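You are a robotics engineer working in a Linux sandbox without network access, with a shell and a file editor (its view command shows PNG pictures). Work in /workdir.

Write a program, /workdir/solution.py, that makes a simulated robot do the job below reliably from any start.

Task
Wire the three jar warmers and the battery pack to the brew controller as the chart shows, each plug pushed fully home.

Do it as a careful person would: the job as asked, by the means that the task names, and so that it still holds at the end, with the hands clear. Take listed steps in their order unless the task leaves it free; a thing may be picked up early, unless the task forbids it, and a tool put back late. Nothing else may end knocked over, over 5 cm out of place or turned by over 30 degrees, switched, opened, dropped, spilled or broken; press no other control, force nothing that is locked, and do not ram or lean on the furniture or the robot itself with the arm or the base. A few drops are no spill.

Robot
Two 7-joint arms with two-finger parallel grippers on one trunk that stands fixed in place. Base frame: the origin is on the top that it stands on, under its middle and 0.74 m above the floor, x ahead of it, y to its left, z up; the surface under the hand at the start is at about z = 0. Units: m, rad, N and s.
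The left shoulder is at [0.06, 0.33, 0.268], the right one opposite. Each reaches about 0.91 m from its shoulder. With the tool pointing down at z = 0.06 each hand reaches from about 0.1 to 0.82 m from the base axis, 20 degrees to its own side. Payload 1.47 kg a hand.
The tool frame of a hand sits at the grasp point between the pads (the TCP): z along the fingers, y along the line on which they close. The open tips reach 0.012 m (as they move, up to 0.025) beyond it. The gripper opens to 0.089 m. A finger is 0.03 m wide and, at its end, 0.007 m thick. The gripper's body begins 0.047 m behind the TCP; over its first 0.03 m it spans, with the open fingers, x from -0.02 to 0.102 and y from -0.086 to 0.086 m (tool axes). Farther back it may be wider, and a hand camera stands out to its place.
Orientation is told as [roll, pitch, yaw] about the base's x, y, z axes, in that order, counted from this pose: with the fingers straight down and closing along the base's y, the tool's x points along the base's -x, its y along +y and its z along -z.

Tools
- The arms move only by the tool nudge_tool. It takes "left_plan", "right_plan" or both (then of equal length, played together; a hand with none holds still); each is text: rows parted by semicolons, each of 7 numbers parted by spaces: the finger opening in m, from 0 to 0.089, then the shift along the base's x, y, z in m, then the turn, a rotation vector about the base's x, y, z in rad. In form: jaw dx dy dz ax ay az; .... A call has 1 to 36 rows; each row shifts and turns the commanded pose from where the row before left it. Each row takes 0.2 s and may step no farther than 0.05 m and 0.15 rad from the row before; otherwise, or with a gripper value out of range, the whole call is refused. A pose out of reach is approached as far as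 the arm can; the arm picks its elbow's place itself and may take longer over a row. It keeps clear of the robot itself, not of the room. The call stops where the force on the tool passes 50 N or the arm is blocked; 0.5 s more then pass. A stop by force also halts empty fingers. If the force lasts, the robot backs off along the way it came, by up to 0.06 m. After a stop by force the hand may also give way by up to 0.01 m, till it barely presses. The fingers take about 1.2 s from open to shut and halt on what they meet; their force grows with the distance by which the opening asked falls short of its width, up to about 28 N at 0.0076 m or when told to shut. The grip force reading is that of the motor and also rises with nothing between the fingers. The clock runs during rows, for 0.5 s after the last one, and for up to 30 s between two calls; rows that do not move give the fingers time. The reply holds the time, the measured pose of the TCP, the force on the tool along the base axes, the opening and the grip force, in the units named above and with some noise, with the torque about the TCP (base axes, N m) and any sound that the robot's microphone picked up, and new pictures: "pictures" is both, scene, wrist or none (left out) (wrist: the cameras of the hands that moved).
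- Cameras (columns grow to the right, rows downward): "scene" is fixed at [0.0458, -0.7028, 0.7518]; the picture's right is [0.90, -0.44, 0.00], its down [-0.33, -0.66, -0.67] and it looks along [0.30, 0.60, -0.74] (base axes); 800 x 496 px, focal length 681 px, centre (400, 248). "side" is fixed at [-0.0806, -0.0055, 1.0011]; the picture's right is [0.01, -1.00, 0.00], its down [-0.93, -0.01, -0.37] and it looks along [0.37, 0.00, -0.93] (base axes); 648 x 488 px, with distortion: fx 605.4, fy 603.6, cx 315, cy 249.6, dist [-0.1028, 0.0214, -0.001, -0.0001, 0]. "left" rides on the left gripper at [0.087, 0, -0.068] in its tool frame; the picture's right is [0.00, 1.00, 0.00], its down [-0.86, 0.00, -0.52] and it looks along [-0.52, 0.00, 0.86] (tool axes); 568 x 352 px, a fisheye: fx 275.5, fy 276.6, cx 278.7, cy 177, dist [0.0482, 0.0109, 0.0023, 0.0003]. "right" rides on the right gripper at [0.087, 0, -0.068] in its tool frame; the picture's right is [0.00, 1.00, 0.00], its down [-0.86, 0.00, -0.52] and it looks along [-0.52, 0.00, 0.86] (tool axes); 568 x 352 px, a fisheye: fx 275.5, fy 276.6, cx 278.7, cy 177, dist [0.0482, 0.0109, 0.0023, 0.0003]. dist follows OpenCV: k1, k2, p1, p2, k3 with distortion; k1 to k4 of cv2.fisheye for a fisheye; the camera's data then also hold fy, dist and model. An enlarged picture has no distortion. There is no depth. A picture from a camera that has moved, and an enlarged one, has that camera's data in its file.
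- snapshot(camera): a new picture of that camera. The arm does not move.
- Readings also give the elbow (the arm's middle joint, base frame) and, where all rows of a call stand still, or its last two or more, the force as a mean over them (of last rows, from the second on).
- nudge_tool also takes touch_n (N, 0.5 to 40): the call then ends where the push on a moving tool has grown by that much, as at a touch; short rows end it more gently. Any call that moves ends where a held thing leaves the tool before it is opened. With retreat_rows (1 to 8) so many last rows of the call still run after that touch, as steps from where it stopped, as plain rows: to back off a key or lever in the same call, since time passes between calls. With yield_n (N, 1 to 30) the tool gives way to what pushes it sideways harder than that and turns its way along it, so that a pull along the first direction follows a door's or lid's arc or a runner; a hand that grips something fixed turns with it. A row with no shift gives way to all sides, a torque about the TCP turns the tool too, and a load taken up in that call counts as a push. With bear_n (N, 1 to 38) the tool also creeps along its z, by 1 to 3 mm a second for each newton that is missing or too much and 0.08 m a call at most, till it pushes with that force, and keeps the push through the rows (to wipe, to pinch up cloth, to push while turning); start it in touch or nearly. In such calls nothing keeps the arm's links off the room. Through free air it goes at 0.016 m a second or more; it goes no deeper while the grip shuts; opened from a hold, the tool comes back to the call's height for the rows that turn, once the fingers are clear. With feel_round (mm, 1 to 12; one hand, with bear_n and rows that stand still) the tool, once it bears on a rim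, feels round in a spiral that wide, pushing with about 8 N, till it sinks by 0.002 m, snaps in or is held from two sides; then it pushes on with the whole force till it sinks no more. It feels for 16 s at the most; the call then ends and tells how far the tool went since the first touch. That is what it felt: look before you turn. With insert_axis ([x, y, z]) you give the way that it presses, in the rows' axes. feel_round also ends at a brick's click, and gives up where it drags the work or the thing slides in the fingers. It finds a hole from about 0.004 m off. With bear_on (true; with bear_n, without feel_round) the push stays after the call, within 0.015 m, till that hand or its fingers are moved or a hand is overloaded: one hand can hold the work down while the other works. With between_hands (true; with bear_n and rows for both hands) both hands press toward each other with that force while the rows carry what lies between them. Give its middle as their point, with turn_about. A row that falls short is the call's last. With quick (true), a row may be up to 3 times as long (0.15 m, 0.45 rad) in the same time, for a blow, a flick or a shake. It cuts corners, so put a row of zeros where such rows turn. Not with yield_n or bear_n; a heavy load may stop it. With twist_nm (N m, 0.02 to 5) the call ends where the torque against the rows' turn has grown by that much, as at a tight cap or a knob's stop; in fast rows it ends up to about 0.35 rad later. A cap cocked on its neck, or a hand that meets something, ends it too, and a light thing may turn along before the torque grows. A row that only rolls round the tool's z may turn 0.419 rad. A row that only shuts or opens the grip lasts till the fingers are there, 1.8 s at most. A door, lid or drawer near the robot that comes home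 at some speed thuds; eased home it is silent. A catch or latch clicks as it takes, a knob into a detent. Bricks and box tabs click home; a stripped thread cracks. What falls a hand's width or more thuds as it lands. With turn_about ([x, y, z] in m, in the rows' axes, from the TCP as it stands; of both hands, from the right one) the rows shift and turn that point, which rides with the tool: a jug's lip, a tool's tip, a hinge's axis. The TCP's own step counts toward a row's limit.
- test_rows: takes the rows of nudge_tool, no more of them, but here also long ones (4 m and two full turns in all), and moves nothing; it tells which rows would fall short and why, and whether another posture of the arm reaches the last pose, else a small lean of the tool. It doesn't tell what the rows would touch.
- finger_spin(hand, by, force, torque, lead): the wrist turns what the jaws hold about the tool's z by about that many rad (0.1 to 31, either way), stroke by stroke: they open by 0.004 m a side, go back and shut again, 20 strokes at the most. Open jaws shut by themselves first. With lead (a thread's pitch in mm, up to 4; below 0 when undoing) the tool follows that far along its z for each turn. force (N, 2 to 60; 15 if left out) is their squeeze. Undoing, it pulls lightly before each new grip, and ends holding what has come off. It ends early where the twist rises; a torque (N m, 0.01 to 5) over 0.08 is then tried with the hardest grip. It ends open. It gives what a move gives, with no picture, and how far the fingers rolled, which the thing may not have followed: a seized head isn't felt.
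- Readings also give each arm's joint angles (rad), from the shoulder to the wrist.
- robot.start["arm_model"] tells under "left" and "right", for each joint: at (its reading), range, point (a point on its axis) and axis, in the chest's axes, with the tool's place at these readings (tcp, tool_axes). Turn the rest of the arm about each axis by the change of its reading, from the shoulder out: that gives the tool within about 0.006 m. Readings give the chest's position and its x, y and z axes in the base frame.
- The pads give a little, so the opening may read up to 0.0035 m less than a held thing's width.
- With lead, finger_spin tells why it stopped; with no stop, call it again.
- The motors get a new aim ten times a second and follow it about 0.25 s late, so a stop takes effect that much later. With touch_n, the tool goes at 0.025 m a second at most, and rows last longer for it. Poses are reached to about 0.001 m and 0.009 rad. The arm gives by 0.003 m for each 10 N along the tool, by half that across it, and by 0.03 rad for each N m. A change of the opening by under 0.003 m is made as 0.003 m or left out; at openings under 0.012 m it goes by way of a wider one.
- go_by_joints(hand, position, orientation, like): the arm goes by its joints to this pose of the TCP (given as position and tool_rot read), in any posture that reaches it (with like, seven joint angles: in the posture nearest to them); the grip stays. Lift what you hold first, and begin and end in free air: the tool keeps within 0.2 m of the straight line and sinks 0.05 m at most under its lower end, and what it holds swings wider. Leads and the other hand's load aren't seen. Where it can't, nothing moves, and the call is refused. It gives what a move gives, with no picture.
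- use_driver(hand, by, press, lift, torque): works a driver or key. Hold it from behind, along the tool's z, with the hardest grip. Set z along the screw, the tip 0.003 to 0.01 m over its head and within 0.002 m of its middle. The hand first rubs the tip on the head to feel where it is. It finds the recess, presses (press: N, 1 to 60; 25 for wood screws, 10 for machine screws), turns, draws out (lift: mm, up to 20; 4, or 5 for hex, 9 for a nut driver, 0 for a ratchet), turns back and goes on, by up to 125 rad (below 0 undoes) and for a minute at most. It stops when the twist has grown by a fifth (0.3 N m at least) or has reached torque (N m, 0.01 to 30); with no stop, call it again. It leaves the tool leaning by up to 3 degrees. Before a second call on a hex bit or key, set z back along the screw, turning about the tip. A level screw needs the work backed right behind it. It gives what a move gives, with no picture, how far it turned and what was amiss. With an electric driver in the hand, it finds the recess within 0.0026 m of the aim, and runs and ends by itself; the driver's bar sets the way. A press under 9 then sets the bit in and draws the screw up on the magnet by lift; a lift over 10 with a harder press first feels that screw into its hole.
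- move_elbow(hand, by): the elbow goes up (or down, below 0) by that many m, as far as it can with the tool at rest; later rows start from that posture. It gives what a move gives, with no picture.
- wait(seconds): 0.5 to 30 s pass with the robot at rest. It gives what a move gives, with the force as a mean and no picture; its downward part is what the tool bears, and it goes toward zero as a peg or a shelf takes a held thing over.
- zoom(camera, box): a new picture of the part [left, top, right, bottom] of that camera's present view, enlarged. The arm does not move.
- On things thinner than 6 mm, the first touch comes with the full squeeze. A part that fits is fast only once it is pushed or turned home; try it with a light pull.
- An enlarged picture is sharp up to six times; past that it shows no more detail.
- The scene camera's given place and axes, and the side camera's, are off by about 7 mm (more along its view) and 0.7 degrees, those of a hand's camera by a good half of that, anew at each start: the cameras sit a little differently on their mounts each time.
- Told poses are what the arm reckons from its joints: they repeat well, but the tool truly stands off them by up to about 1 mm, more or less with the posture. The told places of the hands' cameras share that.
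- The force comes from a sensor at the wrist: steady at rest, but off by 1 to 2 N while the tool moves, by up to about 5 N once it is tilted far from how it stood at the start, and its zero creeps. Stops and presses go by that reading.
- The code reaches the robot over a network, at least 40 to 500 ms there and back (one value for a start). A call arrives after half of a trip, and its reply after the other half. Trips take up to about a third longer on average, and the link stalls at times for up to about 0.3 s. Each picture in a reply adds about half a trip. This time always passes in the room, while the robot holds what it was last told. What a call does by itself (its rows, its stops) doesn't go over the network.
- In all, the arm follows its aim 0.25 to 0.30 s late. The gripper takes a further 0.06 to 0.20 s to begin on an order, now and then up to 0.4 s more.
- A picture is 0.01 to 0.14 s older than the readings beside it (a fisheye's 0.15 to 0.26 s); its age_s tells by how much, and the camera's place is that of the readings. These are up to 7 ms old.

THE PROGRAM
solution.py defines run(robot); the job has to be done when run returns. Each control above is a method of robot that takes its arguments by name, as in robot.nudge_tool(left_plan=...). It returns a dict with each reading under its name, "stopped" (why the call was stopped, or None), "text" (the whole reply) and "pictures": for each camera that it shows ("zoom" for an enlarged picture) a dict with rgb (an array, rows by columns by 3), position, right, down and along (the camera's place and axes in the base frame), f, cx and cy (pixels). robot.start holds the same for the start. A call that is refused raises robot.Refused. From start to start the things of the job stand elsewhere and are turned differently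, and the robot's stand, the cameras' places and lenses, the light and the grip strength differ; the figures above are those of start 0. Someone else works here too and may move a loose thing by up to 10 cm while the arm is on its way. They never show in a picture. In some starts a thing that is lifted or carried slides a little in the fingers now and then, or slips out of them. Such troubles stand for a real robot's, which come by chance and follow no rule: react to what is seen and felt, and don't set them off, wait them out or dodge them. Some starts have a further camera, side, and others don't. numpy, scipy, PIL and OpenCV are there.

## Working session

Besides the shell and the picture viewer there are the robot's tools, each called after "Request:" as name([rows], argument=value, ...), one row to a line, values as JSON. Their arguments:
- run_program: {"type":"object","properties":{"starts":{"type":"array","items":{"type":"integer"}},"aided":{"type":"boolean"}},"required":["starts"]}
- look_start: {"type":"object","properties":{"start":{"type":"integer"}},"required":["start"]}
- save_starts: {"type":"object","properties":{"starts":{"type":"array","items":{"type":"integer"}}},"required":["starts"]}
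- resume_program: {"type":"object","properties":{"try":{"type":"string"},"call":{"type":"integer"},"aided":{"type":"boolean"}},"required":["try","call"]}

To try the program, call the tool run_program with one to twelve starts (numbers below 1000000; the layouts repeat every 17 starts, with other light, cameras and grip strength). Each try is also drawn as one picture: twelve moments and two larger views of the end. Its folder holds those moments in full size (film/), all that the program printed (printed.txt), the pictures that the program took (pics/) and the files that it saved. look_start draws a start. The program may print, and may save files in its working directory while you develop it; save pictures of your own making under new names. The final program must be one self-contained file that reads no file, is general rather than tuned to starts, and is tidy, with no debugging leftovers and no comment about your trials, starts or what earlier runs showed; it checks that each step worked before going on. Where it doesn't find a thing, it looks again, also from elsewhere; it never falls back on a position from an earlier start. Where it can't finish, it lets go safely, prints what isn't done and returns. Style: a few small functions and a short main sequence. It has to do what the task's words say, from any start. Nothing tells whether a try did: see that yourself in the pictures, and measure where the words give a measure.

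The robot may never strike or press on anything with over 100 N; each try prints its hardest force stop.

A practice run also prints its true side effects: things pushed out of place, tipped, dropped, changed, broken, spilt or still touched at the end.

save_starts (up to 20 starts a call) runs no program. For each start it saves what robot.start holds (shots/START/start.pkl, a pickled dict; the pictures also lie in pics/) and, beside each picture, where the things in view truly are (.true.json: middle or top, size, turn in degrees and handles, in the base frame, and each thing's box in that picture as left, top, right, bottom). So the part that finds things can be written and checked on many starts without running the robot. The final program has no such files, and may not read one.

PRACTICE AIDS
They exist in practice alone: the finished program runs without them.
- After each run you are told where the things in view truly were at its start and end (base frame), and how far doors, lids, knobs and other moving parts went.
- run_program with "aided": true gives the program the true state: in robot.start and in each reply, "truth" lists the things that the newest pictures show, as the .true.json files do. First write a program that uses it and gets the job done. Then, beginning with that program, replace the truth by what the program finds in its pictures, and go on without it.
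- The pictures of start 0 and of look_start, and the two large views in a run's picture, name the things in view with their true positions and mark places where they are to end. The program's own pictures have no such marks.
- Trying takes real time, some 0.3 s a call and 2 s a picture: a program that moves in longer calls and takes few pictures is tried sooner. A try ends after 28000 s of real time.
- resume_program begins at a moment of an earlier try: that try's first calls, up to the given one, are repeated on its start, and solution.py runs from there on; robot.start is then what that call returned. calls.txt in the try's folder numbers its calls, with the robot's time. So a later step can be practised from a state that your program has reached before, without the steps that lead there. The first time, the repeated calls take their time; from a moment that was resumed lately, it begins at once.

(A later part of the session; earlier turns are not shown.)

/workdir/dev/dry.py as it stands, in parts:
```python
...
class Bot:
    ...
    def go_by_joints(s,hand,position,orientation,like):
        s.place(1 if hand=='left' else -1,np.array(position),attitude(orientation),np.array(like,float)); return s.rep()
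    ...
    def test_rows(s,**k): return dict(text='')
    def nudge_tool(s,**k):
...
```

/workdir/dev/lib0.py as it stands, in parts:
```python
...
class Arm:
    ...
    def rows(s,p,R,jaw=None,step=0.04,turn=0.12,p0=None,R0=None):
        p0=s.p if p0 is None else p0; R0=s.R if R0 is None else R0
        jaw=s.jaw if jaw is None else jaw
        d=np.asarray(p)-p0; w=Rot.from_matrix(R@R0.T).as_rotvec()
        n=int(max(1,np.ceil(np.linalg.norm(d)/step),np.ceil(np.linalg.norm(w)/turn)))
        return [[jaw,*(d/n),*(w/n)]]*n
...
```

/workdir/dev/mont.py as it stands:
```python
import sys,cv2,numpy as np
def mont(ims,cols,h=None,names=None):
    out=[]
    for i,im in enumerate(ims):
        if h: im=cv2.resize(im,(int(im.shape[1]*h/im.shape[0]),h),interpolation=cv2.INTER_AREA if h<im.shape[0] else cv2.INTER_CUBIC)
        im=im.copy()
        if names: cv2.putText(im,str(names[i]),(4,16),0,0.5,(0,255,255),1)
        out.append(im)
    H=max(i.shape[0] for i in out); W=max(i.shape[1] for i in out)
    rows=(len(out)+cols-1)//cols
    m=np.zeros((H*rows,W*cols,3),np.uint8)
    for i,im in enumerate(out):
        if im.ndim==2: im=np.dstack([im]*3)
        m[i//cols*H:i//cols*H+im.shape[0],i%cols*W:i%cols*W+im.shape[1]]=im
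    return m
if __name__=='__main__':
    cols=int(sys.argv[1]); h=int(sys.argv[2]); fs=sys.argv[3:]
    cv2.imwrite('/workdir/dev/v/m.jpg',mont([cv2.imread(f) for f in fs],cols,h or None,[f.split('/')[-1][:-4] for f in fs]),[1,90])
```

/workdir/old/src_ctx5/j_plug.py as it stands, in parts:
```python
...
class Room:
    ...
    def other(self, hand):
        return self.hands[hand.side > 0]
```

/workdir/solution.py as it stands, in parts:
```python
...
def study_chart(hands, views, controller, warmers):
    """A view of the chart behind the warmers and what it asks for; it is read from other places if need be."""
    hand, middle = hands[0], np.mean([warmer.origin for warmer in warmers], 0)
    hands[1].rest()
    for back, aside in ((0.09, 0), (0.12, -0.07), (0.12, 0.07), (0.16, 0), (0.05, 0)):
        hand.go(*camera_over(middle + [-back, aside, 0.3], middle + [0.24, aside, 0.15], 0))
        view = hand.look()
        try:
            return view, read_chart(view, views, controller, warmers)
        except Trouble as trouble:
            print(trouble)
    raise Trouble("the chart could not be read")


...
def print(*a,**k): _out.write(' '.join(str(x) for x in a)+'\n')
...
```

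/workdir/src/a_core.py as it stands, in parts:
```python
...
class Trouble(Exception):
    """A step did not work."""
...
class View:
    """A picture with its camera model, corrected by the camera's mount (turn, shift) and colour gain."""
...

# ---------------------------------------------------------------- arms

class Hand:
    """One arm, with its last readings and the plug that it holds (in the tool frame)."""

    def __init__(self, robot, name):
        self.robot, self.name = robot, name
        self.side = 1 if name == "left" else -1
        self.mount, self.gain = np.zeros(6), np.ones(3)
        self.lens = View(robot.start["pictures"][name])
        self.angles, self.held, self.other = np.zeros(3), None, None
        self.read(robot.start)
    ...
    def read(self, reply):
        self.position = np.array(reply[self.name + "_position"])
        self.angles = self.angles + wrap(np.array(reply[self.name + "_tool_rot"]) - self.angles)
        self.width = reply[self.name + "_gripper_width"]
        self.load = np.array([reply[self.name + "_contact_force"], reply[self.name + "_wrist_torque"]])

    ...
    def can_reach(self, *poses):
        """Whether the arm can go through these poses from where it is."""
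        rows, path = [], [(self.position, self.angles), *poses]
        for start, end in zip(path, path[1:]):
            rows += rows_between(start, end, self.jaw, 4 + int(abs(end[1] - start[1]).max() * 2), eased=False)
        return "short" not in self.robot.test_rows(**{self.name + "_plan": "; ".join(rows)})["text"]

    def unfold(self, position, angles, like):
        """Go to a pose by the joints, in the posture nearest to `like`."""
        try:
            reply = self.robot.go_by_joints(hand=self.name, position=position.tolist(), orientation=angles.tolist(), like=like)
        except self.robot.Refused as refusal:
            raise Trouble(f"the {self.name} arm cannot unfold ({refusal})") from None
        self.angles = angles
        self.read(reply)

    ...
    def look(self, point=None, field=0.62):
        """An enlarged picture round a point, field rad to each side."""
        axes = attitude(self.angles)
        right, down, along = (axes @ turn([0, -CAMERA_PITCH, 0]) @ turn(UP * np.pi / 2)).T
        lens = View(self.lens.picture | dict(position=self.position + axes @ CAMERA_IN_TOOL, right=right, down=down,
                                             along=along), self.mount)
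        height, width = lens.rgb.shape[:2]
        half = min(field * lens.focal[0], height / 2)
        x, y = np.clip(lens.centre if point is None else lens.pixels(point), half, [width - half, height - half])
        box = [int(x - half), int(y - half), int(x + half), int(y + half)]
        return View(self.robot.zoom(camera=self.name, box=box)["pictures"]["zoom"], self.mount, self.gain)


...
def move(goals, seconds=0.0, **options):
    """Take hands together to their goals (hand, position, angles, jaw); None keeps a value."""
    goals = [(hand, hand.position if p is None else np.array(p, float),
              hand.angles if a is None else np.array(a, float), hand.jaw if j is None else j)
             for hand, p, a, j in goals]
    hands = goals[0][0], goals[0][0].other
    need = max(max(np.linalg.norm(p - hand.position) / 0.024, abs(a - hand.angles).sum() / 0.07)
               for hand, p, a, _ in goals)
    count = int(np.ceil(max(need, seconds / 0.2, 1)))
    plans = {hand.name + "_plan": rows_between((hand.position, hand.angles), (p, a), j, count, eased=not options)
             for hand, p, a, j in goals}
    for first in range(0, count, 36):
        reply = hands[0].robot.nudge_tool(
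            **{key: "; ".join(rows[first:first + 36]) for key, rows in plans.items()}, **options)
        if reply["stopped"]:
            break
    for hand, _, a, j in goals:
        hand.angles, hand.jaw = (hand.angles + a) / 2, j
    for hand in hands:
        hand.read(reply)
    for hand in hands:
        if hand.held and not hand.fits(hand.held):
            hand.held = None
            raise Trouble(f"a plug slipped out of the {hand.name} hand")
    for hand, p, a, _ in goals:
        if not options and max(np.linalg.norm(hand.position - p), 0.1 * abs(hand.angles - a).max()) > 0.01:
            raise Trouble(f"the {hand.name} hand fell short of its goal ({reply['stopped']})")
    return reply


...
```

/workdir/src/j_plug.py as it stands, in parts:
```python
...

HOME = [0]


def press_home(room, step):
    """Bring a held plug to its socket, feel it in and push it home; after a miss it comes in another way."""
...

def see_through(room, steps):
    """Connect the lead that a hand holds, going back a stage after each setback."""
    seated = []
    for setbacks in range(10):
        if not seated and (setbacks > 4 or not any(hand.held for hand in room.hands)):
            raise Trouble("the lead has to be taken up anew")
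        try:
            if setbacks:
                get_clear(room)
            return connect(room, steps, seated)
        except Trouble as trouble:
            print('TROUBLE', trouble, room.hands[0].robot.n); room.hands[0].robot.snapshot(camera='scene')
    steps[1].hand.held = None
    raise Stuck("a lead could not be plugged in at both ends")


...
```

View /workdir/dev/v/m.jpg

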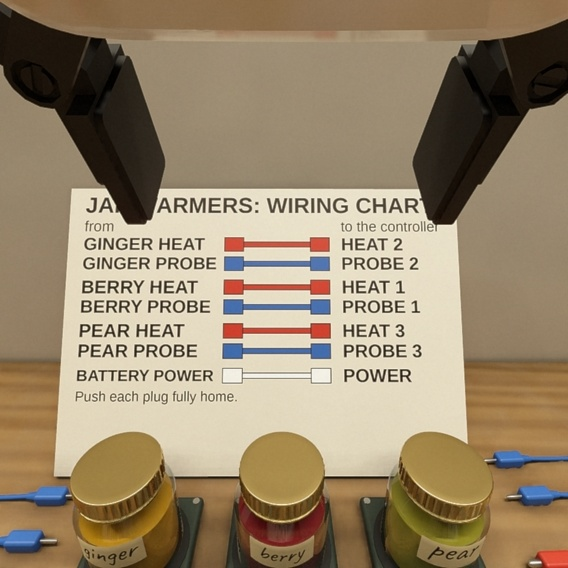

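```bash
cd /workdir; python - <<'E'
p='src/a_core.py'; s=open(p).read()
s=s.replace('''# ---------------------------------------------------------------- arms

''','''# ---------------------------------------------------------------- arms

def ask(robot, tool, **arguments):
    """The robot's reply to a call; a refusal is a setback like any other."""
    try:
        return getattr(robot, tool)(**arguments)
    except robot.Refused as refusal:
        raise Trouble(f"{tool} was refused ({refusal})") from None


''')
s=s.replace('''        return "short" not in self.robot.test_rows(**{self.name + "_plan": "; ".join(rows)})["text"]''',
'''        return "short" not in ask(self.robot, "test_rows", **{self.name + "_plan": "; ".join(rows)})["text"]''')
s=s.replace('''        try:
            reply = self.robot.go_by_joints(hand=self.name, position=position.tolist(), orientation=angles.tolist(), like=like)
        except self.robot.Refused as refusal:
            raise Trouble(f"the {self.name} arm cannot unfold ({refusal})") from None
''','''        reply = ask(self.robot, "go_by_joints", hand=self.name, position=position.tolist(), orientation=angles.tolist(), like=like)
''')
s=s.replace('''View(self.robot.zoom(camera=self.name, box=box)["pictures"]["zoom"], self.mount, self.gain)''','''View(ask(self.robot, "zoom", camera=self.name, box=box)["pictures"]["zoom"], self.mount, self.gain)''')
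s=s.replace('''        reply = hands[0].robot.nudge_tool(
            **{key: "; ".join(rows[first:first + 36]) for key, rows in plans.items()}, **options)''','''        part = {key: "; ".join(rows[first:first + 36]) for key, rows in plans.items()}
        reply = ask(hands[0].robot, "nudge_tool", **part, **options)''')
open(p,'w').write(s)
p='src/j_plug.py'; s=open(p).read()
s=s.replace('''    see_through(room, steps)
    return wire''','''    see_through(room, steps)
    print(f"The {wire.name} is in at both ends.")
    return wire''')
open(p,'w').write(s)
E
cat > dev/final.py <<'E'
import glob,re,sys
s=''.join(open(f).read() for f in sorted(glob.glob('/workdir/src/*.py')))
s=re.sub(r"print\('TROUBLE2?', trouble.*",'print(f"Setback: {trouble}")',s)
s=s.replace('print(trouble)','print(f"Setback: {trouble}")')
s=s.replace('HOME = [0]\n\n\n','')
s=''.join(l for l in s.splitlines(True) if not re.match(r"\s*(print\('|note_catch\(|note_grip\(|keep\(|HOME\[0\] =)",l))
open(sys.argv[1] if len(sys.argv)>1 else '/workdir/solution.py','w').write(s)
E
python dev/final.py; python -m py_compile solution.py; wc solution.py; grep -n "print\|HOME\|note_\|keep(\|\.n)\|snapshot\|truth\|open(" solution.py; python -m pyflakes solution.py 2>&1 | head; awk '{ if (length($0)>130) print NR": "length($0) }' solution.py
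```

```text
 1408  8846 69035 solution.py
459:    """The words of a line of print (ink from 0 to 1), left to right, each cut to its outline."""
470:    """How well a word matches what is printed, height mm tall, at a spot on a device."""
501:    """For each word the index of the spot where it is printed, if all fit clearly."""
679:            print(f"Setback: {trouble}")
1305:            print(f"Setback: {trouble}")
1319:    print(f"The {wire.name} is in at both ends.")
1340:            print(f"Setback: {trouble}")
1366:            print(f"Setback: {trouble}")
1377:        print(reason)
1407:        print(reason)
1408:    print("Not done: " + ", ".join(missing) if missing else "All seven leads are plugged in.")
python3.13: No module named pyflakes
150: 131
```

```bash
cd /workdir; python - <<'E'
p='src/a_core.py'; s=open(p).read()
s=s.replace('''        reply = ask(self.robot, "go_by_joints", hand=self.name, position=position.tolist(), orientation=angles.tolist(), like=like)
''','''        reply = ask(self.robot, "go_by_joints", hand=self.name, position=position.tolist(), orientation=angles.tolist(),
                    like=like)
''')
open(p,'w').write(s)
E
python dev/final.py; cat > dev/names.py <<'E'
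import dis,builtins,types,re
src=open('/workdir/solution.py').read(); code=compile(src,'s','exec'); ns={'__name__':'builtins'}; exec(code,ns)
used=set()
def walk(c):
    for i in dis.get_instructions(c):
        if i.opname in('LOAD_GLOBAL','LOAD_NAME'): used.add(i.argval)
    for k in c.co_consts:
        if isinstance(k,types.CodeType): walk(k)
walk(code)
print('undefined',[u for u in used if u not in ns and not hasattr(builtins,u)])
print('unused',[n for n in ns if n not in used and not n.startswith('__')])
E
python dev/names.py; cd dev; python dry.py 4 2>&1 | grep -v 'gap' | head -12; cp -r ../src ../old/src_ctx14a; cp ../solution.py ../old/final_14a.py
```

```text
undefined []
unused ['run']
LAYOUT 0.184 -0.129
  leaning 1  power [('left', 270, 1), ('right', -180, 0)] picker right call 0 2
  leaning -1  M-red1 [('left', 0, 0), ('right', 10, 0)] picker left call 0 182
  leaning -1  R-blue3 [('left', -30, 0), ('right', -45, 0)] picker left call 0 328
  leaning -1  M-blue1 [('left', 0, 0), ('right', -20, 0)] picker left call 0 471
  leaning -1  L-blue2 [('right', 5, 0), ('left', -10, 0)] picker right call 0 613
  leaning 1  R-red3 [('left', -10, 0), ('right', -10, 0)] picker left call 0 759
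  leaning -1  L-red2 [('right', 0, 0), ('left', 0, 0)] picker right call 0 902
```

Request:
run_program(starts=[161,162,163,164,165,166,167,168,169,170,171,172])

```text
start 161: the program ran to its end; ended at 2003 s after 941 calls; force stops 0; side effects: none; picture: runs/038_start161/film.png
truly, at the start (base frame, m): red lead middle [0.274, 0.256, 0.003]; red plug middle [0.232, 0.166, 0.007], turned 167.0 degrees; red plug middle [0.271, 0.157, 0.007], turned 167.0 degrees; red lead middle [0.455, -0.371, 0.003]; red plug middle [0.432, -0.274, 0.007], turned -178.0 degrees; red plug middle [0.472, -0.273, 0.007], turned -178.0 degrees; red lead middle [0.444, 0.283, 0.003]; red plug middle [0.418, 0.187, 0.007], turned 177.0 degrees; red plug middle [0.458, 0.185, 0.007], turned 177.0 degrees; blue lead middle [0.554, -0.389, 0.003]; blue plug middle [0.529, -0.29, 0.007], turned -177.0 degrees; blue plug middle [0.569, -0.288, 0.007], turned -177.0 degrees; blue lead middle [0.375, 0.279, 0.003]; blue plug middle [0.342, 0.184, 0.007], turned 172.0 degrees; blue plug middle [0.382, 0.178, 0.007], turned 172.0 degrees; blue lead middle [0.509, 0.266, 0.003]
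truly, at the end (base frame, m): red lead middle [0.386, 0.019, 0.095]; red plug middle [0.319, 0.054, 0.046], turned -2.0 degrees; red plug middle [0.415, -0.028, 0.042], turned 91.0 degrees; red lead middle [0.389, 0.022, 0.116]; red plug middle [0.415, 0.09, 0.042], turned -88.0 degrees; red plug middle [0.319, 0.022, 0.046], turned 0.0 degrees; red lead middle [0.39, -0.043, 0.087]; red plug middle [0.415, -0.146, 0.042], turned 91.0 degrees; red plug middle [0.319, -0.01, 0.046], turned 0.0 degrees; blue lead middle [0.396, -0.047, 0.104]; blue plug middle [0.415, 0.046, 0.04], turned -89.0 degrees; blue plug middle [0.319, -0.08, 0.044], turned 0.0 degrees; blue lead middle [0.4, -0.023, 0.086]; blue plug middle [0.319, -0.048, 0.044], turned -2.0 degrees; blue plug middle [0.415, -0.072, 0.04], turned 93.0 degrees; blue lead middle [0.387, -0.109, 0.099]
The blue lead 1 is in at both ends.
The red lead 1 is in at both ends.
The red lead 3 is in at both ends.
The blue lead 3 is in at both ends.
The blue lead 2 is in at both ends.
The red lead 2 is in at both ends.
The power lead is in at both ends.
All seven leads are plugged in.

start 162: the program ran to its end; ended at 2100 s after 912 calls; force stops 0; side effects: none; picture: runs/038_start162/film.png
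truly, at the start (base frame, m): red lead middle [0.104, 0.169, 0.003]; red plug middle [0.052, 0.084, 0.007], turned 161.0 degrees; red plug middle [0.09, 0.07, 0.007], turned 161.0 degrees; red lead middle [0.35, -0.366, 0.003]; red plug middle [0.331, -0.269, 0.007], turned -180.0 degrees; red plug middle [0.371, -0.269, 0.007], turned 180.0 degrees; red lead middle [0.343, 0.262, 0.003]; red plug middle [0.317, 0.166, 0.007], turned 177.0 degrees; red plug middle [0.356, 0.164, 0.007], turned 176.0 degrees; blue lead middle [0.423, -0.367, 0.003]; blue plug middle [0.403, -0.267, 0.007], turned -180.0 degrees; blue plug middle [0.443, -0.267, 0.007], turned 180.0 degrees; blue lead middle [0.193, 0.247, 0.003]; blue plug middle [0.21, 0.147, 0.007], turned -159.0 degrees; blue plug middle [0.247, 0.161, 0.007], turned -160.0 degrees; blue lead middle [0.429, 0.263, 0.003]
truly, at the end (base frame, m): red lead middle [0.291, 0.022, 0.119]; red plug middle [0.315, 0.09, 0.042], turned -1.0 degrees; red plug middle [0.219, 0.022, 0.046], turned 75.0 degrees; red lead middle [0.304, -0.049, 0.097]; red plug middle [0.315, -0.145, 0.042], turned -1.0 degrees; red plug middle [0.219, -0.01, 0.046], turned -115.0 degrees; red lead middle [0.312, 0.024, 0.059]; red plug middle [0.219, 0.055, 0.046], turned -13.0 degrees; red plug middle [0.315, -0.028, 0.042], turned 90.0 degrees; blue lead middle [0.296, -0.044, 0.106]; blue plug middle [0.315, 0.046, 0.04], turned -85.0 degrees; blue plug middle [0.219, -0.08, 0.044], turned 0.0 degrees; blue lead middle [0.292, -0.112, 0.103]; blue plug middle [0.315, -0.19, 0.04], turned 89.0 degrees; blue plug middle [0.219, -0.112, 0.044], turned -10.0 degrees; blue lead middle [0.299, -0.02, 0.091]
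The red lead 1 is in at both ends.
The blue lead 1 is in at both ends.
The red lead 3 is in at both ends.
The blue lead 3 is in at both ends.
The blue lead 2 is in at both ends.
Setback: a lead lay close to the shoulder and was moved out
The red lead 2 is in at both ends.
The power lead is in at both ends.
All seven leads are plugged in.

start 163: the program ran to its end; ended at 1882 s after 844 calls; force stops 0; side effects: none; picture: runs/038_start163/film.png
truly, at the start (base frame, m): red lead middle [0.168, 0.178, 0.003]; red plug middle [0.151, 0.08, 0.007], turned -178.0 degrees; red plug middle [0.191, 0.081, 0.007], turned -178.0 degrees; red lead middle [0.401, -0.366, 0.003]; red plug middle [0.381, -0.269, 0.007], turned -180.0 degrees; red plug middle [0.421, -0.269, 0.007], turned -180.0 degrees; red lead middle [0.388, 0.266, 0.003]; red plug middle [0.368, 0.169, 0.007], turned -180.0 degrees; red plug middle [0.408, 0.169, 0.007], turned 180.0 degrees; blue lead middle [0.477, -0.388, 0.003]; blue plug middle [0.461, -0.288, 0.007], turned 178.0 degrees; blue plug middle [0.5, -0.289, 0.007], turned 178.0 degrees; blue lead middle [0.256, 0.254, 0.003]; blue plug middle [0.208, 0.164, 0.007], turned 163.0 degrees; blue plug middle [0.246, 0.153, 0.007], turned 163.0 degrees; blue lead middle [0.459, 0.266, 0.003]
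truly, at the end (base frame, m): red lead middle [0.346, -0.047, 0.091]; red plug middle [0.365, -0.146, 0.042], turned 89.0 degrees; red plug middle [0.269, -0.01, 0.046], turned -2.0 degrees; red lead middle [0.337, 0.017, 0.11]; red plug middle [0.365, 0.09, 0.042], turned -87.0 degrees; red plug middle [0.269, 0.022, 0.046], turned -1.0 degrees; red lead middle [0.362, 0.025, 0.056]; red plug middle [0.27, 0.055, 0.046], turned -2.0 degrees; red plug middle [0.365, -0.028, 0.042], turned 90.0 degrees; blue lead middle [0.34, -0.045, 0.113]; blue plug middle [0.365, 0.046, 0.04], turned -86.0 degrees; blue plug middle [0.269, -0.08, 0.044], turned 0.0 degrees; blue lead middle [0.331, -0.09, 0.12]; blue plug middle [0.269, -0.048, 0.044], turned -3.0 degrees; blue plug middle [0.365, -0.072, 0.04], turned 93.0 degrees; blue lead middle [0.339, -0.116, 0.112]
The red lead 1 is in at both ends.
The blue lead 1 is in at both ends.
The red lead 3 is in at both ends.
The blue lead 3 is in at both ends.
The blue lead 2 is in at both ends.
The red lead 2 is in at both ends.
The power lead is in at both ends.
All seven leads are plugged in.

start 164: the program ran to its end; ended at 2217 s after 980 calls; force stops 0; side effects: none; picture: runs/038_start164/film.png
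truly, at the start (base frame, m): red lead middle [0.305, 0.248, 0.014]; red plug middle [0.261, 0.16, 0.007], turned -119.0 degrees; red plug middle [0.291, 0.153, 0.007], turned 84.0 degrees; red lead middle [0.447, -0.401, 0.003]; red plug middle [0.431, -0.302, 0.007], turned 179.0 degrees; red plug middle [0.47, -0.305, 0.007], turned 176.0 degrees; red lead middle [0.439, 0.216, 0.003]; red plug middle [0.418, 0.119, 0.007], turned -180.0 degrees; red plug middle [0.458, 0.119, 0.007], turned 180.0 degrees; blue lead middle [0.522, -0.439, 0.003]; blue plug middle [0.519, -0.337, 0.007], turned 172.0 degrees; blue plug middle [0.554, -0.343, 0.007], turned 173.0 degrees; blue lead middle [0.367, 0.216, 0.003]; blue plug middle [0.347, 0.117, 0.007], turned 180.0 degrees; blue plug middle [0.387, 0.117, 0.007], turned -180.0 degrees; blue lead middle [0.509, 0.216, 0.003]
truly, at the end (base frame, m): red lead middle [0.394, -0.031, 0.112]; red plug middle [0.415, 0.04, 0.042], turned 90.0 degrees; red plug middle [0.319, -0.028, 0.046], turned 0.0 degrees; red lead middle [0.402, -0.1, 0.104]; red plug middle [0.415, -0.195, 0.042], turned 0.0 degrees; red plug middle [0.319, -0.06, 0.046], turned -91.0 degrees; red lead middle [0.412, -0.025, 0.059]; red plug middle [0.32, 0.004, 0.046], turned -1.0 degrees; red plug middle [0.415, -0.078, 0.042], turned 90.0 degrees; blue lead middle [0.399, -0.086, 0.11]; blue plug middle [0.415, -0.004, 0.04], turned -90.0 degrees; blue plug middle [0.319, -0.13, 0.044], turned 0.0 degrees; blue lead middle [0.397, -0.075, 0.106]; blue plug middle [0.319, -0.098, 0.044], turned -1.0 degrees; blue plug middle [0.415, -0.122, 0.04], turned 93.0 degrees; blue lead middle [0.393, -0.164, 0.106]
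The red lead 1 is in at both ends.
The blue lead 1 is in at both ends.
The red lead 3 is in at both ends.
The blue lead 3 is in at both ends.
The blue lead 2 is in at both ends.
Setback: the left hand missed a red plug
Setback: the fingers met something on the way down
The power lead is in at both ends.
Setback: the lead has moved
The red lead 2 is in at both ends.
All seven leads are plugged in.

start 165: the program ran to its end; ended at 3217 s after 1493 calls; force stops 0; side effects: none; picture: runs/038_start165/film.png
truly, at the start (base frame, m): red lead middle [0.214, 0.222, 0.003]; red plug middle [0.243, 0.127, 0.007], turned -151.0 degrees; red plug middle [0.278, 0.146, 0.007], turned -152.0 degrees; red lead middle [0.448, -0.378, 0.003]; red plug middle [0.43, -0.28, 0.007], turned 179.0 degrees; red plug middle [0.47, -0.281, 0.007], turned 179.0 degrees; red lead middle [0.444, 0.266, 0.003]; red plug middle [0.417, 0.17, 0.007], turned 176.0 degrees; red plug middle [0.457, 0.167, 0.007], turned 176.0 degrees; blue lead middle [0.546, -0.394, 0.003]; blue plug middle [0.519, -0.296, 0.007], turned -175.0 degrees; blue plug middle [0.558, -0.293, 0.007], turned -175.0 degrees; blue lead middle [0.334, 0.256, 0.003]; blue plug middle [0.318, 0.156, 0.007], turned -178.0 degrees; blue plug middle [0.358, 0.158, 0.007], turned -178.0 degrees; blue lead middle [0.509, 0.266, 0.003]
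truly, at the end (base frame, m): red lead middle [0.405, 0.022, 0.085]; red plug middle [0.319, 0.054, 0.046], turned 0.0 degrees; red plug middle [0.415, -0.028, 0.042], turned 91.0 degrees; red lead middle [0.389, 0.018, 0.107]; red plug middle [0.415, 0.09, 0.042], turned -91.0 degrees; red plug middle [0.319, 0.023, 0.046], turned 0.0 degrees; red lead middle [0.395, -0.047, 0.098]; red plug middle [0.415, -0.145, 0.042], turned 90.0 degrees; red plug middle [0.319, -0.01, 0.046], turned -1.0 degrees; blue lead middle [0.397, -0.032, 0.106]; blue plug middle [0.415, 0.046, 0.04], turned -91.0 degrees; blue plug middle [0.319, -0.08, 0.044], turned 0.0 degrees; blue lead middle [0.396, -0.018, 0.099]; blue plug middle [0.319, -0.048, 0.044], turned -1.0 degrees; blue plug middle [0.415, -0.072, 0.04], turned 94.0 degrees; blue lead middle [0.393, -0.112, 0.101]
The red lead 1 is in at both ends.
The blue lead 1 is in at both ends.
The red lead 3 is in at both ends.
The blue lead 3 is in at both ends.
The blue lead 2 is in at both ends.
The red lead 2 is in at both ends.
Setback: a plug would not go home
Setback: the right hand fell short of its goal (None)
Setback: the right hand fell short of its goal (None)
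Setback: the right hand fell short of its goal (None)
Setback: the right hand fell short of its goal (None)
Setback: the lead has to be taken up anew
Setback: a plug slipped out of the left hand
Setback: the hanging plug is not seen clearly or is turned away
Setback: the hanging plug is not seen clearly or is turned away
Setback: the hanging plug is not seen clearly or is turned away
Setback: a plug slipped out of the left hand
Setback: the lead has to be taken up anew
Setback: no white lead was found within reach
Setback: no white lead was found within reach
Setback: no white lead was found within reach
Setback: no white lead was found within reach
Setback: no white lead was found within reach
Setback: no white lead was found within reach
Setback: no white lead was found within reach
one setback followed another
Not done: power lead

start 166: the program ran to its end; ended at 2182 s after 875 calls; force stops 0; side effects: none; picture: runs/038_start166/film.png
truly, at the start (base frame, m): red lead middle [0.255, 0.254, 0.003]; red plug middle [0.268, 0.155, 0.007], turned -161.0 degrees; red plug middle [0.306, 0.168, 0.007], turned -161.0 degrees; red lead middle [0.45, -0.366, 0.003]; red plug middle [0.431, -0.269, 0.007], turned -180.0 degrees; red plug middle [0.471, -0.269, 0.007], turned 180.0 degrees; red lead middle [0.439, 0.266, 0.003]; red plug middle [0.418, 0.169, 0.007], turned -180.0 degrees; red plug middle [0.458, 0.169, 0.007], turned 180.0 degrees; blue lead middle [0.516, -0.381, 0.003]; blue plug middle [0.503, -0.28, 0.007], turned 176.0 degrees; blue plug middle [0.543, -0.283, 0.007], turned 176.0 degrees; blue lead middle [0.367, 0.266, 0.003]; blue plug middle [0.347, 0.167, 0.007], turned -180.0 degrees; blue plug middle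 [0.387, 0.167, 0.007], turned 180.0 degrees; blue lead middle [0.509, 0.266, 0.003]
truly, at the end (base frame, m): red lead middle [0.412, 0.026, 0.058]; red plug middle [0.32, 0.054, 0.046], turned -1.0 degrees; red plug middle [0.415, -0.028, 0.042], turned 91.0 degrees; red lead middle [0.391, 0.015, 0.105]; red plug middle [0.415, 0.09, 0.042], turned -86.0 degrees; red plug middle [0.32, 0.022, 0.046], turned 0.0 degrees; red lead middle [0.396, -0.045, 0.093]; red plug middle [0.415, -0.145, 0.042], turned 90.0 degrees; red plug middle [0.319, -0.01, 0.046], turned 0.0 degrees; blue lead middle [0.395, -0.048, 0.101]; blue plug middle [0.415, 0.046, 0.04], turned -91.0 degrees; blue plug middle [0.319, -0.08, 0.044], turned 1.0 degrees; blue lead middle [0.398, -0.018, 0.088]; blue plug middle [0.319, -0.048, 0.044], turned -1.0 degrees; blue plug middle [0.415, -0.072, 0.04], turned 93.0 degrees; blue lead middle [0.392, -0.111, 0.099]
The red lead 1 is in at both ends.
The blue lead 1 is in at both ends.
The red lead 3 is in at both ends.
The blue lead 3 is in at both ends.
The blue lead 2 is in at both ends.
The red lead 2 is in at both ends.
The power lead is in at both ends.
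All seven leads are plugged in.

start 167: the program ran to its end; ended at 2173 s after 886 calls; force stops 0; side effects: none; picture: runs/038_start167/film.png
truly, at the start (base frame, m): red lead middle [0.054, 0.172, 0.003]; red plug middle [0.093, 0.081, 0.007], turned -145.0 degrees; red plug middle [0.126, 0.104, 0.007], turned -145.0 degrees; red lead middle [0.351, -0.466, 0.003]; red plug middle [0.331, -0.369, 0.007], turned -180.0 degrees; red plug middle [0.371, -0.369, 0.007], turned -180.0 degrees; red lead middle [0.345, 0.159, 0.003]; red plug middle [0.32, 0.063, 0.007], turned 177.0 degrees; red plug middle [0.359, 0.061, 0.007], turned 177.0 degrees; blue lead middle [0.479, -0.484, 0.003]; blue plug middle [0.437, -0.391, 0.007], turned -167.0 degrees; blue plug middle [0.476, -0.382, 0.007], turned -167.0 degrees; blue lead middle [0.225, 0.182, 0.003]; blue plug middle [0.242, 0.082, 0.007], turned -159.0 degrees; blue plug middle [0.28, 0.096, 0.007], turned -159.0 degrees; blue lead middle [0.398, 0.226, 0.003]
truly, at the end (base frame, m): red lead middle [0.295, -0.082, 0.112]; red plug middle [0.314, -0.01, 0.042], turned 0.0 degrees; red plug middle [0.22, -0.078, 0.046], turned 90.0 degrees; red lead middle [0.302, -0.155, 0.106]; red plug middle [0.315, -0.246, 0.042], turned -10.0 degrees; red plug middle [0.219, -0.11, 0.046], turned -101.0 degrees; red lead middle [0.311, -0.075, 0.061]; red plug middle [0.219, -0.046, 0.046], turned 9.0 degrees; red plug middle [0.315, -0.128, 0.042], turned 91.0 degrees; blue lead middle [0.288, -0.145, 0.113]; blue plug middle [0.315, -0.054, 0.04], turned -86.0 degrees; blue plug middle [0.219, -0.18, 0.044], turned -10.0 degrees; blue lead middle [0.28, -0.189, 0.122]; blue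 plug middle [0.219, -0.148, 0.044], turned -22.0 degrees; blue plug middle [0.315, -0.172, 0.04], turned 93.0 degrees; blue lead middle [0.309, -0.224, 0.101]
The red lead 1 is in at both ends.
The power lead is in at both ends.
The blue lead 3 is in at both ends.
The blue lead 1 is in at both ends.
The red lead 3 is in at both ends.
Setback: the left hand fell short of its goal (None)
Setback: the left hand fell short of its goal (None)
Setback: the left hand fell short of its goal (None)
Setback: the left hand fell short of its goal (None)
Setback: the left hand fell short of its goal (None)
Setback: the left hand fell short of its goal (None)
Setback: the left hand fell short of its goal (None)
The blue lead 2 is in at both ends.
The red lead 2 is in at both ends.
All seven leads are plugged in.

start 168: the program ran to its end; ended at 2082 s after 880 calls; force stops 0; side effects: none; picture: runs/038_start168/film.png
truly, at the start (base frame, m): red lead middle [0.219, 0.25, 0.003]; red plug middle [0.194, 0.154, 0.007], turned 177.0 degrees; red plug middle [0.234, 0.152, 0.007], turned 177.0 degrees; red lead middle [0.45, -0.366, 0.003]; red plug middle [0.432, -0.269, 0.007], turned 180.0 degrees; red plug middle [0.472, -0.269, 0.007], turned 179.0 degrees; red lead middle [0.439, 0.266, 0.003]; red plug middle [0.418, 0.169, 0.007], turned -180.0 degrees; red plug middle [0.458, 0.169, 0.007], turned 180.0 degrees; blue lead middle [0.545, -0.432, 0.003]; blue plug middle [0.498, -0.341, 0.007], turned -164.0 degrees; blue plug middle [0.537, -0.33, 0.007], turned -164.0 degrees; blue lead middle [0.33, 0.288, 0.003]; blue plug middle [0.338, 0.187, 0.007], turned -164.0 degrees; blue plug middle [0.376, 0.198, 0.007], turned -164.0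 degrees; blue lead middle [0.509, 0.266, 0.003]
truly, at the end (base frame, m): red lead middle [0.386, 0.013, 0.094]; red plug middle [0.318, 0.055, 0.046], turned -1.0 degrees; red plug middle [0.415, -0.028, 0.042], turned 91.0 degrees; red lead middle [0.386, 0.025, 0.12]; red plug middle [0.415, 0.09, 0.042], turned -89.0 degrees; red plug middle [0.319, 0.022, 0.046], turned 0.0 degrees; red lead middle [0.395, -0.051, 0.106]; red plug middle [0.415, -0.146, 0.042], turned 90.0 degrees; red plug middle [0.319, -0.01, 0.046], turned -1.0 degrees; blue lead middle [0.4, -0.044, 0.105]; blue plug middle [0.415, 0.046, 0.04], turned -90.0 degrees; blue plug middle [0.319, -0.08, 0.044], turned 0.0 degrees; blue lead middle [0.398, -0.026, 0.109]; blue plug middle [0.319, -0.048, 0.044], turned -2.0 degrees; blue plug middle [0.415, -0.072, 0.04], turned 94.0 degrees; blue lead middle [0.389, -0.11, 0.099]
The red lead 1 is in at both ends.
The blue lead 1 is in at both ends.
The red lead 3 is in at both ends.
The blue lead 3 is in at both ends.
The blue lead 2 is in at both ends.
The red lead 2 is in at both ends.
The power lead is in at both ends.
All seven leads are plugged in.

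start 169: the program ran to its end; ended at 2099 s after 995 calls; force stops 0; side effects: none; picture: runs/038_start169/film.png
truly, at the start (base frame, m): red lead middle [0.183, 0.256, 0.003]; red plug middle [0.155, 0.16, 0.007], turned 176.0 degrees; red plug middle [0.195, 0.157, 0.007], turned 176.0 degrees; red lead middle [0.4, -0.366, 0.003]; red plug middle [0.381, -0.269, 0.007], turned -180.0 degrees; red plug middle [0.421, -0.269, 0.007], turned 180.0 degrees; red lead middle [0.389, 0.266, 0.003]; red plug middle [0.368, 0.169, 0.007], turned -180.0 degrees; red plug middle [0.408, 0.169, 0.007], turned 180.0 degrees; blue lead middle [0.473, -0.367, 0.003]; blue plug middle [0.453, -0.267, 0.007], turned -180.0 degrees; blue plug middle [0.493, -0.267, 0.007], turned 180.0 degrees; blue lead middle [0.275, 0.321, 0.003]; blue plug middle [0.245, 0.224, 0.007], turned 174.0 degrees; blue plug middle [0.285, 0.22, 0.007], turned 174.0 degrees; blue lead middle [0.459, 0.299, 0.003]
truly, at the end (base frame, m): red lead middle [0.347, -0.049, 0.093]; red plug middle [0.365, -0.146, 0.042], turned 89.0 degrees; red plug middle [0.269, -0.01, 0.046], turned -1.0 degrees; red lead middle [0.338, 0.017, 0.11]; red plug middle [0.365, 0.09, 0.042], turned -90.0 degrees; red plug middle [0.269, 0.022, 0.046], turned -1.0 degrees; red lead middle [0.348, 0.066, 0.062]; red plug middle [0.269, 0.055, 0.046], turned 0.0 degrees; red plug middle [0.365, -0.027, 0.042], turned 93.0 degrees; blue lead middle [0.346, -0.044, 0.103]; blue plug middle [0.365, 0.046, 0.04], turned -86.0 degrees; blue plug middle [0.269, -0.08, 0.044], turned 0.0 degrees; blue lead middle [0.349, -0.02, 0.092]; blue plug middle [0.269, -0.048, 0.044], turned -3.0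 degrees; blue plug middle [0.365, -0.072, 0.04], turned 92.0 degrees; blue lead middle [0.339, -0.11, 0.098]
The red lead 1 is in at both ends.
The blue lead 1 is in at both ends.
The red lead 3 is in at both ends.
The blue lead 3 is in at both ends.
The blue lead 2 is in at both ends.
The red lead 2 is in at both ends.
The power lead is in at both ends.
All seven leads are plugged in.

start 170: the program ran to its end; ended at 2022 s after 907 calls; force stops 0; side effects: none; picture: runs/038_start170/film.png
truly, at the start (base frame, m): red lead middle [0.148, 0.146, 0.003]; red plug middle [0.13, 0.048, 0.007], turned -178.0 degrees; red plug middle [0.17, 0.049, 0.007], turned -178.0 degrees; red lead middle [0.4, -0.366, 0.003]; red plug middle [0.381, -0.269, 0.007], turned -180.0 degrees; red plug middle [0.421, -0.269, 0.007], turned 180.0 degrees; red lead middle [0.386, 0.287, 0.003]; red plug middle [0.369, 0.189, 0.007], turned -178.0 degrees; red plug middle [0.409, 0.191, 0.007], turned -178.0 degrees; blue lead middle [0.473, -0.367, 0.003]; blue plug middle [0.453, -0.267, 0.007], turned -180.0 degrees; blue plug middle [0.493, -0.267, 0.007], turned 180.0 degrees; blue lead middle [0.287, 0.239, 0.003]; blue plug middle [0.262, 0.141, 0.007], turned 177.0 degrees; blue plug middle [0.302, 0.139, 0.007], turned 177.0 degrees; blue lead middle [0.457, 0.285, 0.003]
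truly, at the end (base frame, m): red lead middle [0.345, 0.018, 0.111]; red plug middle [0.365, 0.09, 0.042], turned 0.0 degrees; red plug middle [0.269, 0.022, 0.046], turned 90.0 degrees; red lead middle [0.353, -0.05, 0.104]; red plug middle [0.365, -0.146, 0.042], turned 0.0 degrees; red plug middle [0.269, -0.01, 0.046], turned -90.0 degrees; red lead middle [0.356, 0.045, 0.08]; red plug middle [0.27, 0.054, 0.046], turned -1.0 degrees; red plug middle [0.365, -0.028, 0.042], turned 92.0 degrees; blue lead middle [0.351, -0.036, 0.109]; blue plug middle [0.365, 0.046, 0.04], turned -85.0 degrees; blue plug middle [0.269, -0.08, 0.044], turned 1.0 degrees; blue lead middle [0.347, -0.025, 0.106]; blue plug middle [0.269, -0.048, 0.044], turned -1.0 degrees; blue plug middle [0.365, -0.072, 0.04], turned 93.0 degrees; blue lead middle [0.341, -0.112, 0.105]
The red lead 1 is in at both ends.
The blue lead 1 is in at both ends.
The red lead 3 is in at both ends.
The blue lead 3 is in at both ends.
The blue lead 2 is in at both ends.
The red lead 2 is in at both ends.
The power lead is in at both ends.
All seven leads are plugged in.

start 171: the program ran to its end; ended at 2034 s after 882 calls; force stops 0; side effects: none; picture: runs/038_start171/film.png
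truly, at the start (base frame, m): red lead middle [0.239, 0.213, 0.003]; red plug middle [0.183, 0.136, 0.007], turned 162.0 degrees; red plug middle [0.218, 0.113, 0.007], turned 156.0 degrees; red lead middle [0.42, -0.379, 0.004]; red plug middle [0.428, -0.278, 0.007], turned 165.0 degrees; red plug middle [0.468, -0.293, 0.007], turned 166.0 degrees; red lead middle [0.439, 0.266, 0.003]; red plug middle [0.418, 0.169, 0.007], turned -180.0 degrees; red plug middle [0.458, 0.169, 0.007], turned 180.0 degrees; blue lead middle [0.536, -0.393, 0.003]; blue plug middle [0.511, -0.297, 0.007], turned 179.0 degrees; blue plug middle [0.552, -0.29, 0.007], turned -179.0 degrees; blue lead middle [0.275, 0.259, 0.004]; blue plug middle [0.259, 0.158, 0.007], turned -177.0 degrees; blue plug middle [0.3, 0.161, 0.007], turned -178.0 degrees; blue lead middle [0.502, 0.328, 0.003]
truly, at the end (base frame, m): red lead middle [0.412, 0.026, 0.057]; red plug middle [0.32, 0.054, 0.046], turned 0.0 degrees; red plug middle [0.415, -0.028, 0.042], turned 91.0 degrees; red lead middle [0.388, 0.015, 0.106]; red plug middle [0.415, 0.09, 0.042], turned -90.0 degrees; red plug middle [0.319, 0.022, 0.046], turned 0.0 degrees; red lead middle [0.398, -0.046, 0.09]; red plug middle [0.415, -0.145, 0.042], turned 90.0 degrees; red plug middle [0.319, -0.01, 0.046], turned -1.0 degrees; blue lead middle [0.395, -0.048, 0.101]; blue plug middle [0.415, 0.046, 0.04], turned -90.0 degrees; blue plug middle [0.319, -0.08, 0.044], turned 1.0 degrees; blue lead middle [0.391, -0.046, 0.129]; blue plug middle [0.319, -0.048, 0.044], turned -1.0 degrees; blue plug middle [0.415, -0.072, 0.04], turned 92.0 degrees; blue lead middle [0.392, -0.112, 0.1]
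The red lead 1 is in at both ends.
The blue lead 1 is in at both ends.
The red lead 3 is in at both ends.
The blue lead 3 is in at both ends.
The blue lead 2 is in at both ends.
The red lead 2 is in at both ends.
The power lead is in at both ends.
All seven leads are plugged in.

start 172: the program ran to its end; ended at 2064 s after 888 calls; force stops 0; side effects: none; picture: runs/038_start172/film.png
truly, at the start (base frame, m): red lead middle [0.125, 0.127, 0.003]; red plug middle [0.161, 0.034, 0.007], turned -147.0 degrees; red plug middle [0.194, 0.056, 0.007], turned -147.0 degrees; red lead middle [0.446, -0.432, 0.003]; red plug middle [0.431, -0.333, 0.007], turned 177.0 degrees; red plug middle [0.471, -0.335, 0.007], turned 177.0 degrees; red lead middle [0.439, 0.273, 0.003]; red plug middle [0.416, 0.176, 0.007], turned 179.0 degrees; red plug middle [0.456, 0.175, 0.007], turned 179.0 degrees; blue lead middle [0.552, -0.442, 0.003]; blue plug middle [0.528, -0.343, 0.007], turned -178.0 degrees; blue plug middle [0.568, -0.341, 0.007], turned -178.0 degrees; blue lead middle [0.235, 0.175, 0.003]; blue plug middle [0.263, 0.078, 0.007], turned -153.0 degrees; blue plug middle [0.298, 0.096, 0.007], turned -153.0 degrees; blue lead middle [0.509, 0.243, 0.003]
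truly, at the end (base frame, m): red lead middle [0.404, -0.032, 0.086]; red plug middle [0.319, 0.005, 0.046], turned -1.0 degrees; red plug middle [0.415, -0.078, 0.042], turned 91.0 degrees; red lead middle [0.387, -0.032, 0.109]; red plug middle [0.415, 0.04, 0.042], turned -90.0 degrees; red plug middle [0.319, -0.027, 0.046], turned 1.0 degrees; red lead middle [0.397, -0.097, 0.097]; red plug middle [0.415, -0.195, 0.042], turned 91.0 degrees; red plug middle [0.319, -0.06, 0.046], turned -1.0 degrees; blue lead middle [0.398, -0.087, 0.108]; blue plug middle [0.415, -0.004, 0.04], turned -105.0 degrees; blue plug middle [0.319, -0.13, 0.044], turned 0.0 degrees; blue lead middle [0.389, -0.094, 0.129]; blue plug middle [0.319, -0.098, 0.044], turned -1.0 degrees; blue plug middle [0.415, -0.122, 0.04], turned 92.0 degrees; blue lead middle [0.393, -0.163, 0.103]
The red lead 1 is in at both ends.
The blue lead 1 is in at both ends.
The red lead 3 is in at both ends.
The blue lead 3 is in at both ends.
The blue lead 2 is in at both ends.
The red lead 2 is in at both ends.
The power lead is in at both ends.
All seven leads are plugged in.
```

```bash
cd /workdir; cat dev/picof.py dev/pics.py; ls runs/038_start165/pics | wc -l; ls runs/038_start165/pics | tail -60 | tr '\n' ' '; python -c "
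import cv2;print(cv2.imread('/workdir/runs/038_start165/film.png').shape)"
```

```text
import glob,re
def picof(run):
    """call number -> picture file"""
    calls=[int(m[1]) for l in open(f'/workdir/runs/{run}/log.txt') if (m:=re.match(r'  \[(\d+)\] (zoom|snapshot)',l))]
    files=[f for f in sorted(glob.glob(f'/workdir/runs/{run}/pics/*.png'),key=lambda f:int(f.split('/')[-1].split('_')[0])) if not f.split('/')[-1].startswith('000_')]
    return dict(zip(calls,files))
if __name__=='__main__':
    import sys,cv2
    from mont import mont
    P=picof(sys.argv[1]); cs=[int(c) for c in sys.argv[4:]]
    cv2.imwrite('/workdir/dev/v/m.jpg',mont([cv2.imread(P[c]) for c in cs],int(sys.argv[2]),int(sys.argv[3]),cs),[1,90])
# python dev/pics.py cols height RUN:call ...
import sys,re,glob,cv2,numpy as np
cols,H=int(sys.argv[1]),int(sys.argv[2]); ims=[]
for a in sys.argv[3:]:
    run,n=a.split(':'); d=f'/workdir/runs/{run}'
    calls=[int(m[1]) for l in open(d+'/log.txt') if (m:=re.match(r'  \[(\d+)\] (zoom|snapshot)',l))]
    files=sorted((f for f in glob.glob(d+'/pics/*') if f.endswith(('.png','.jpg')) and not f.split('/')[-1].startswith('000')),key=lambda f:int(f.split('/')[-1].split('_')[0]))
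    k=max(i for i,c in enumerate(calls) if c<=int(n)); im=cv2.imread(files[k]); im=cv2.resize(im,(im.shape[1]*H//im.shape[0],H),interpolation=cv2.INTER_AREA)
    cv2.putText(im,f'{run[-2:]}:{calls[k]}',(4,18),0,0.6,(0,255,255),2); ims.append(im)
rows=[np.hstack(ims[i:i+cols]) for i in range(0,len(ims),cols)]; W=max(r.shape[1] for r in rows)
cv2.imwrite('/workdir/dev/v/m.jpg',np.vstack([np.pad(r,((0,0),(0,W-r.shape[1]),(0,0))) for r in rows]))
540
813_zoom.json 813_zoom.png 815_zoom.json 815_zoom.png 817_zoom.json 817_zoom.png 821_zoom.json 821_zoom.png 823_zoom.json 823_zoom.png 825_zoom.json 825_zoom.png 839_zoom.json 839_zoom.png 841_zoom.json 841_zoom.png 843_zoom.json 843_zoom.png 847_zoom.json 847_zoom.png 849_zoom.json 849_zoom.png 851_zoom.json 851_zoom.png 854_zoom.json 854_zoom.png 856_zoom.json 856_zoom.png 858_zoom.json 858_zoom.png 862_zoom.json 862_zoom.png 864_zoom.json 864_zoom.png 866_zoom.json 866_zoom.png 880_zoom.json 880_zoom.png 882_zoom.json 882_zoom.png 884_zoom.json 884_zoom.png 888_zoom.json 888_zoom.png 890_zoom.json 890_zoom.png 892_zoom.json 892_zoom.png 895_zoom.json 895_zoom.png 897_zoom.json 897_zoom.png 899_zoom.json 899_zoom.png 903_zoom.json 903_zoom.png 905_zoom.json 905_zoom.png 907_zoom.json 907_zoom.png (1000, 1280, 3)
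```

View /workdir/runs/038_start165/film.png

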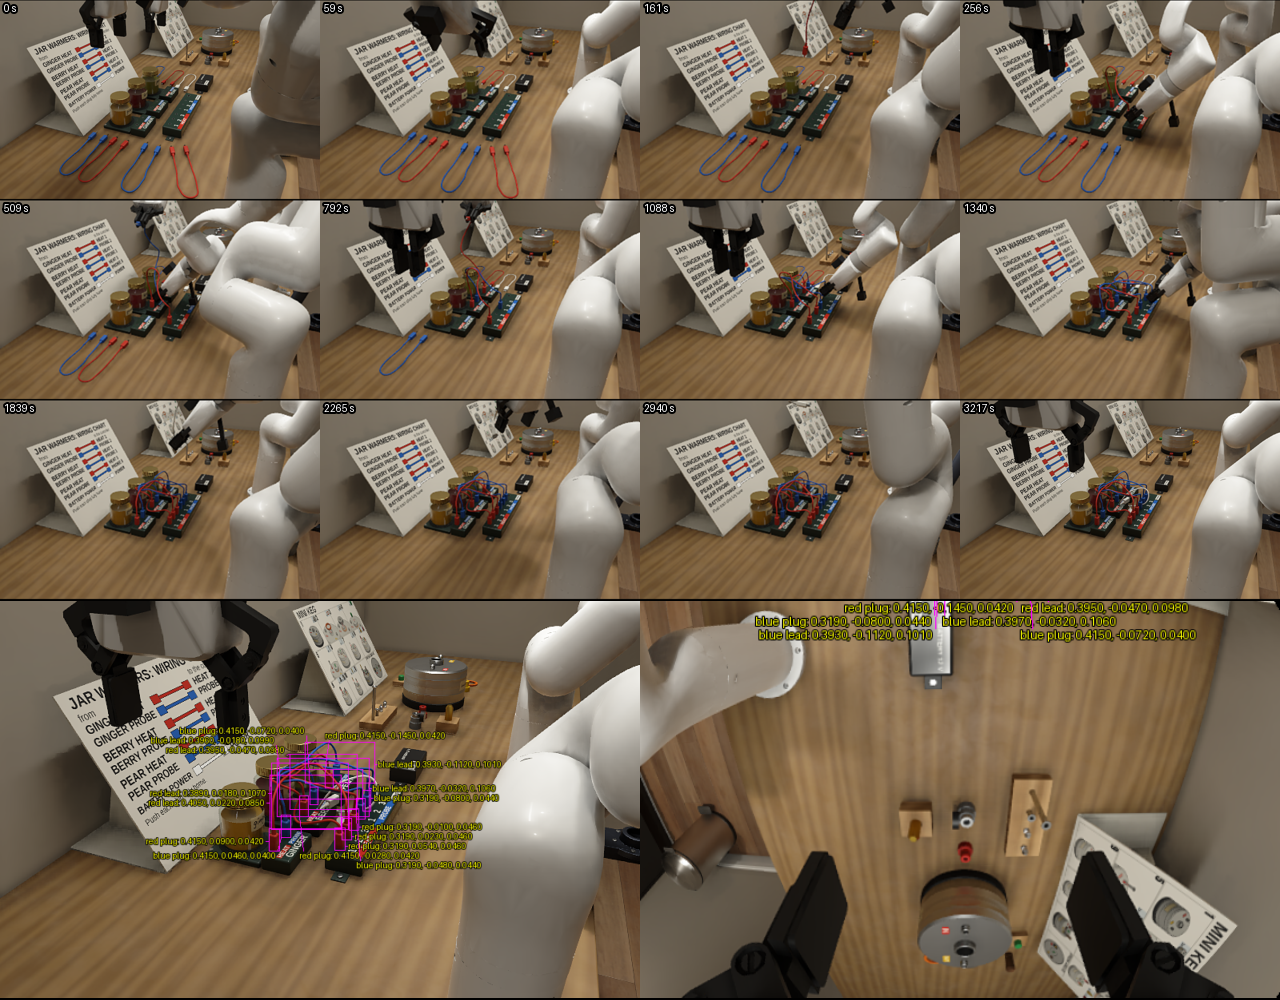

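```bash
cd /workdir/dev; cat > t49.py <<'E'
# final views of tidy runs (no log): crop round the devices from the last four zooms
import sys,glob,json
from off import *
def zs(run): return sorted(glob.glob(f'/workdir/runs/{run}/pics/*_zoom.png'),key=lambda f:int(f.split('/')[-1].split('_')[0]))
if __name__=='__main__':
    k=int(sys.argv[1]); ims=[]
    for run in sys.argv[2:]:
        im=cv2.imread(zs(run)[k]); im=cv2.resize(im,(420,420),interpolation=cv2.INTER_AREA)
        cv2.putText(im,run[-3:],(4,18),0,0.6,(0,255,255),2); ims.append(im)
    cv2.imwrite('/workdir/dev/v/m.jpg',np.vstack([np.hstack(ims[i:i+4]) for i in range(0,len(ims),4)]),[1,92])
E
python t49.py -1 $(cd ../runs; ls -d 038_*); awk '{printf "%s:%s:%s ",$1,$2,substr($4,1,1)}' ../runs/038_start165/calls.txt | tr ' ' '\n' | sed -n '770,1060p' | grep -v ':n$' | tr '\n' ' '
```

```text
776:1749.1:z 778:1751.8:z 780:1754.3:z 784:1763.7:z 786:1766.0:z 788:1768.8:z 791:1778.4:z 793:1781.0:z 795:1783.6:z 799:1793.0:z 801:1795.3:z 803:1798.0:z 816:1852.7:z 818:1855.4:z 820:1857.8:z 824:1867.3:z 826:1869.6:z 828:1872.3:z 831:1881.5:z 833:1884.2:z 835:1886.7:z 839:1896.1:z 841:1898.4:z 843:1901.1:z 876:1982.3:t 878:1990.8:g 954:2124.7:t 956:2131.1:g 968:2188.1:z 970:2190.8:z 972:2193.1:z 976:2202.6:z 978:2204.8:z 980:2207.5:z 986:2222.7:t 989:2237.2:g 993:2251.6:z 995:2254.3:z 997:2256.8:z 1001:2266.3:z 1003:2268.6:z 1005:2271.3:z 1011:2286.6:t 1014:2301.2:g 1018:2315.4:z 1020:2318.1:z 1022:2320.6:z 1026:2330.0:z 1028:2332.3:z 1030:2335.0:z 1036:2349.4:t 1039:2364.1:g 1043:2378.2:z 1045:2380.9:z 1047:2383.2:z 1051:2392.6:z 1053:2394.9:z 1055:2397.6:z 
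```

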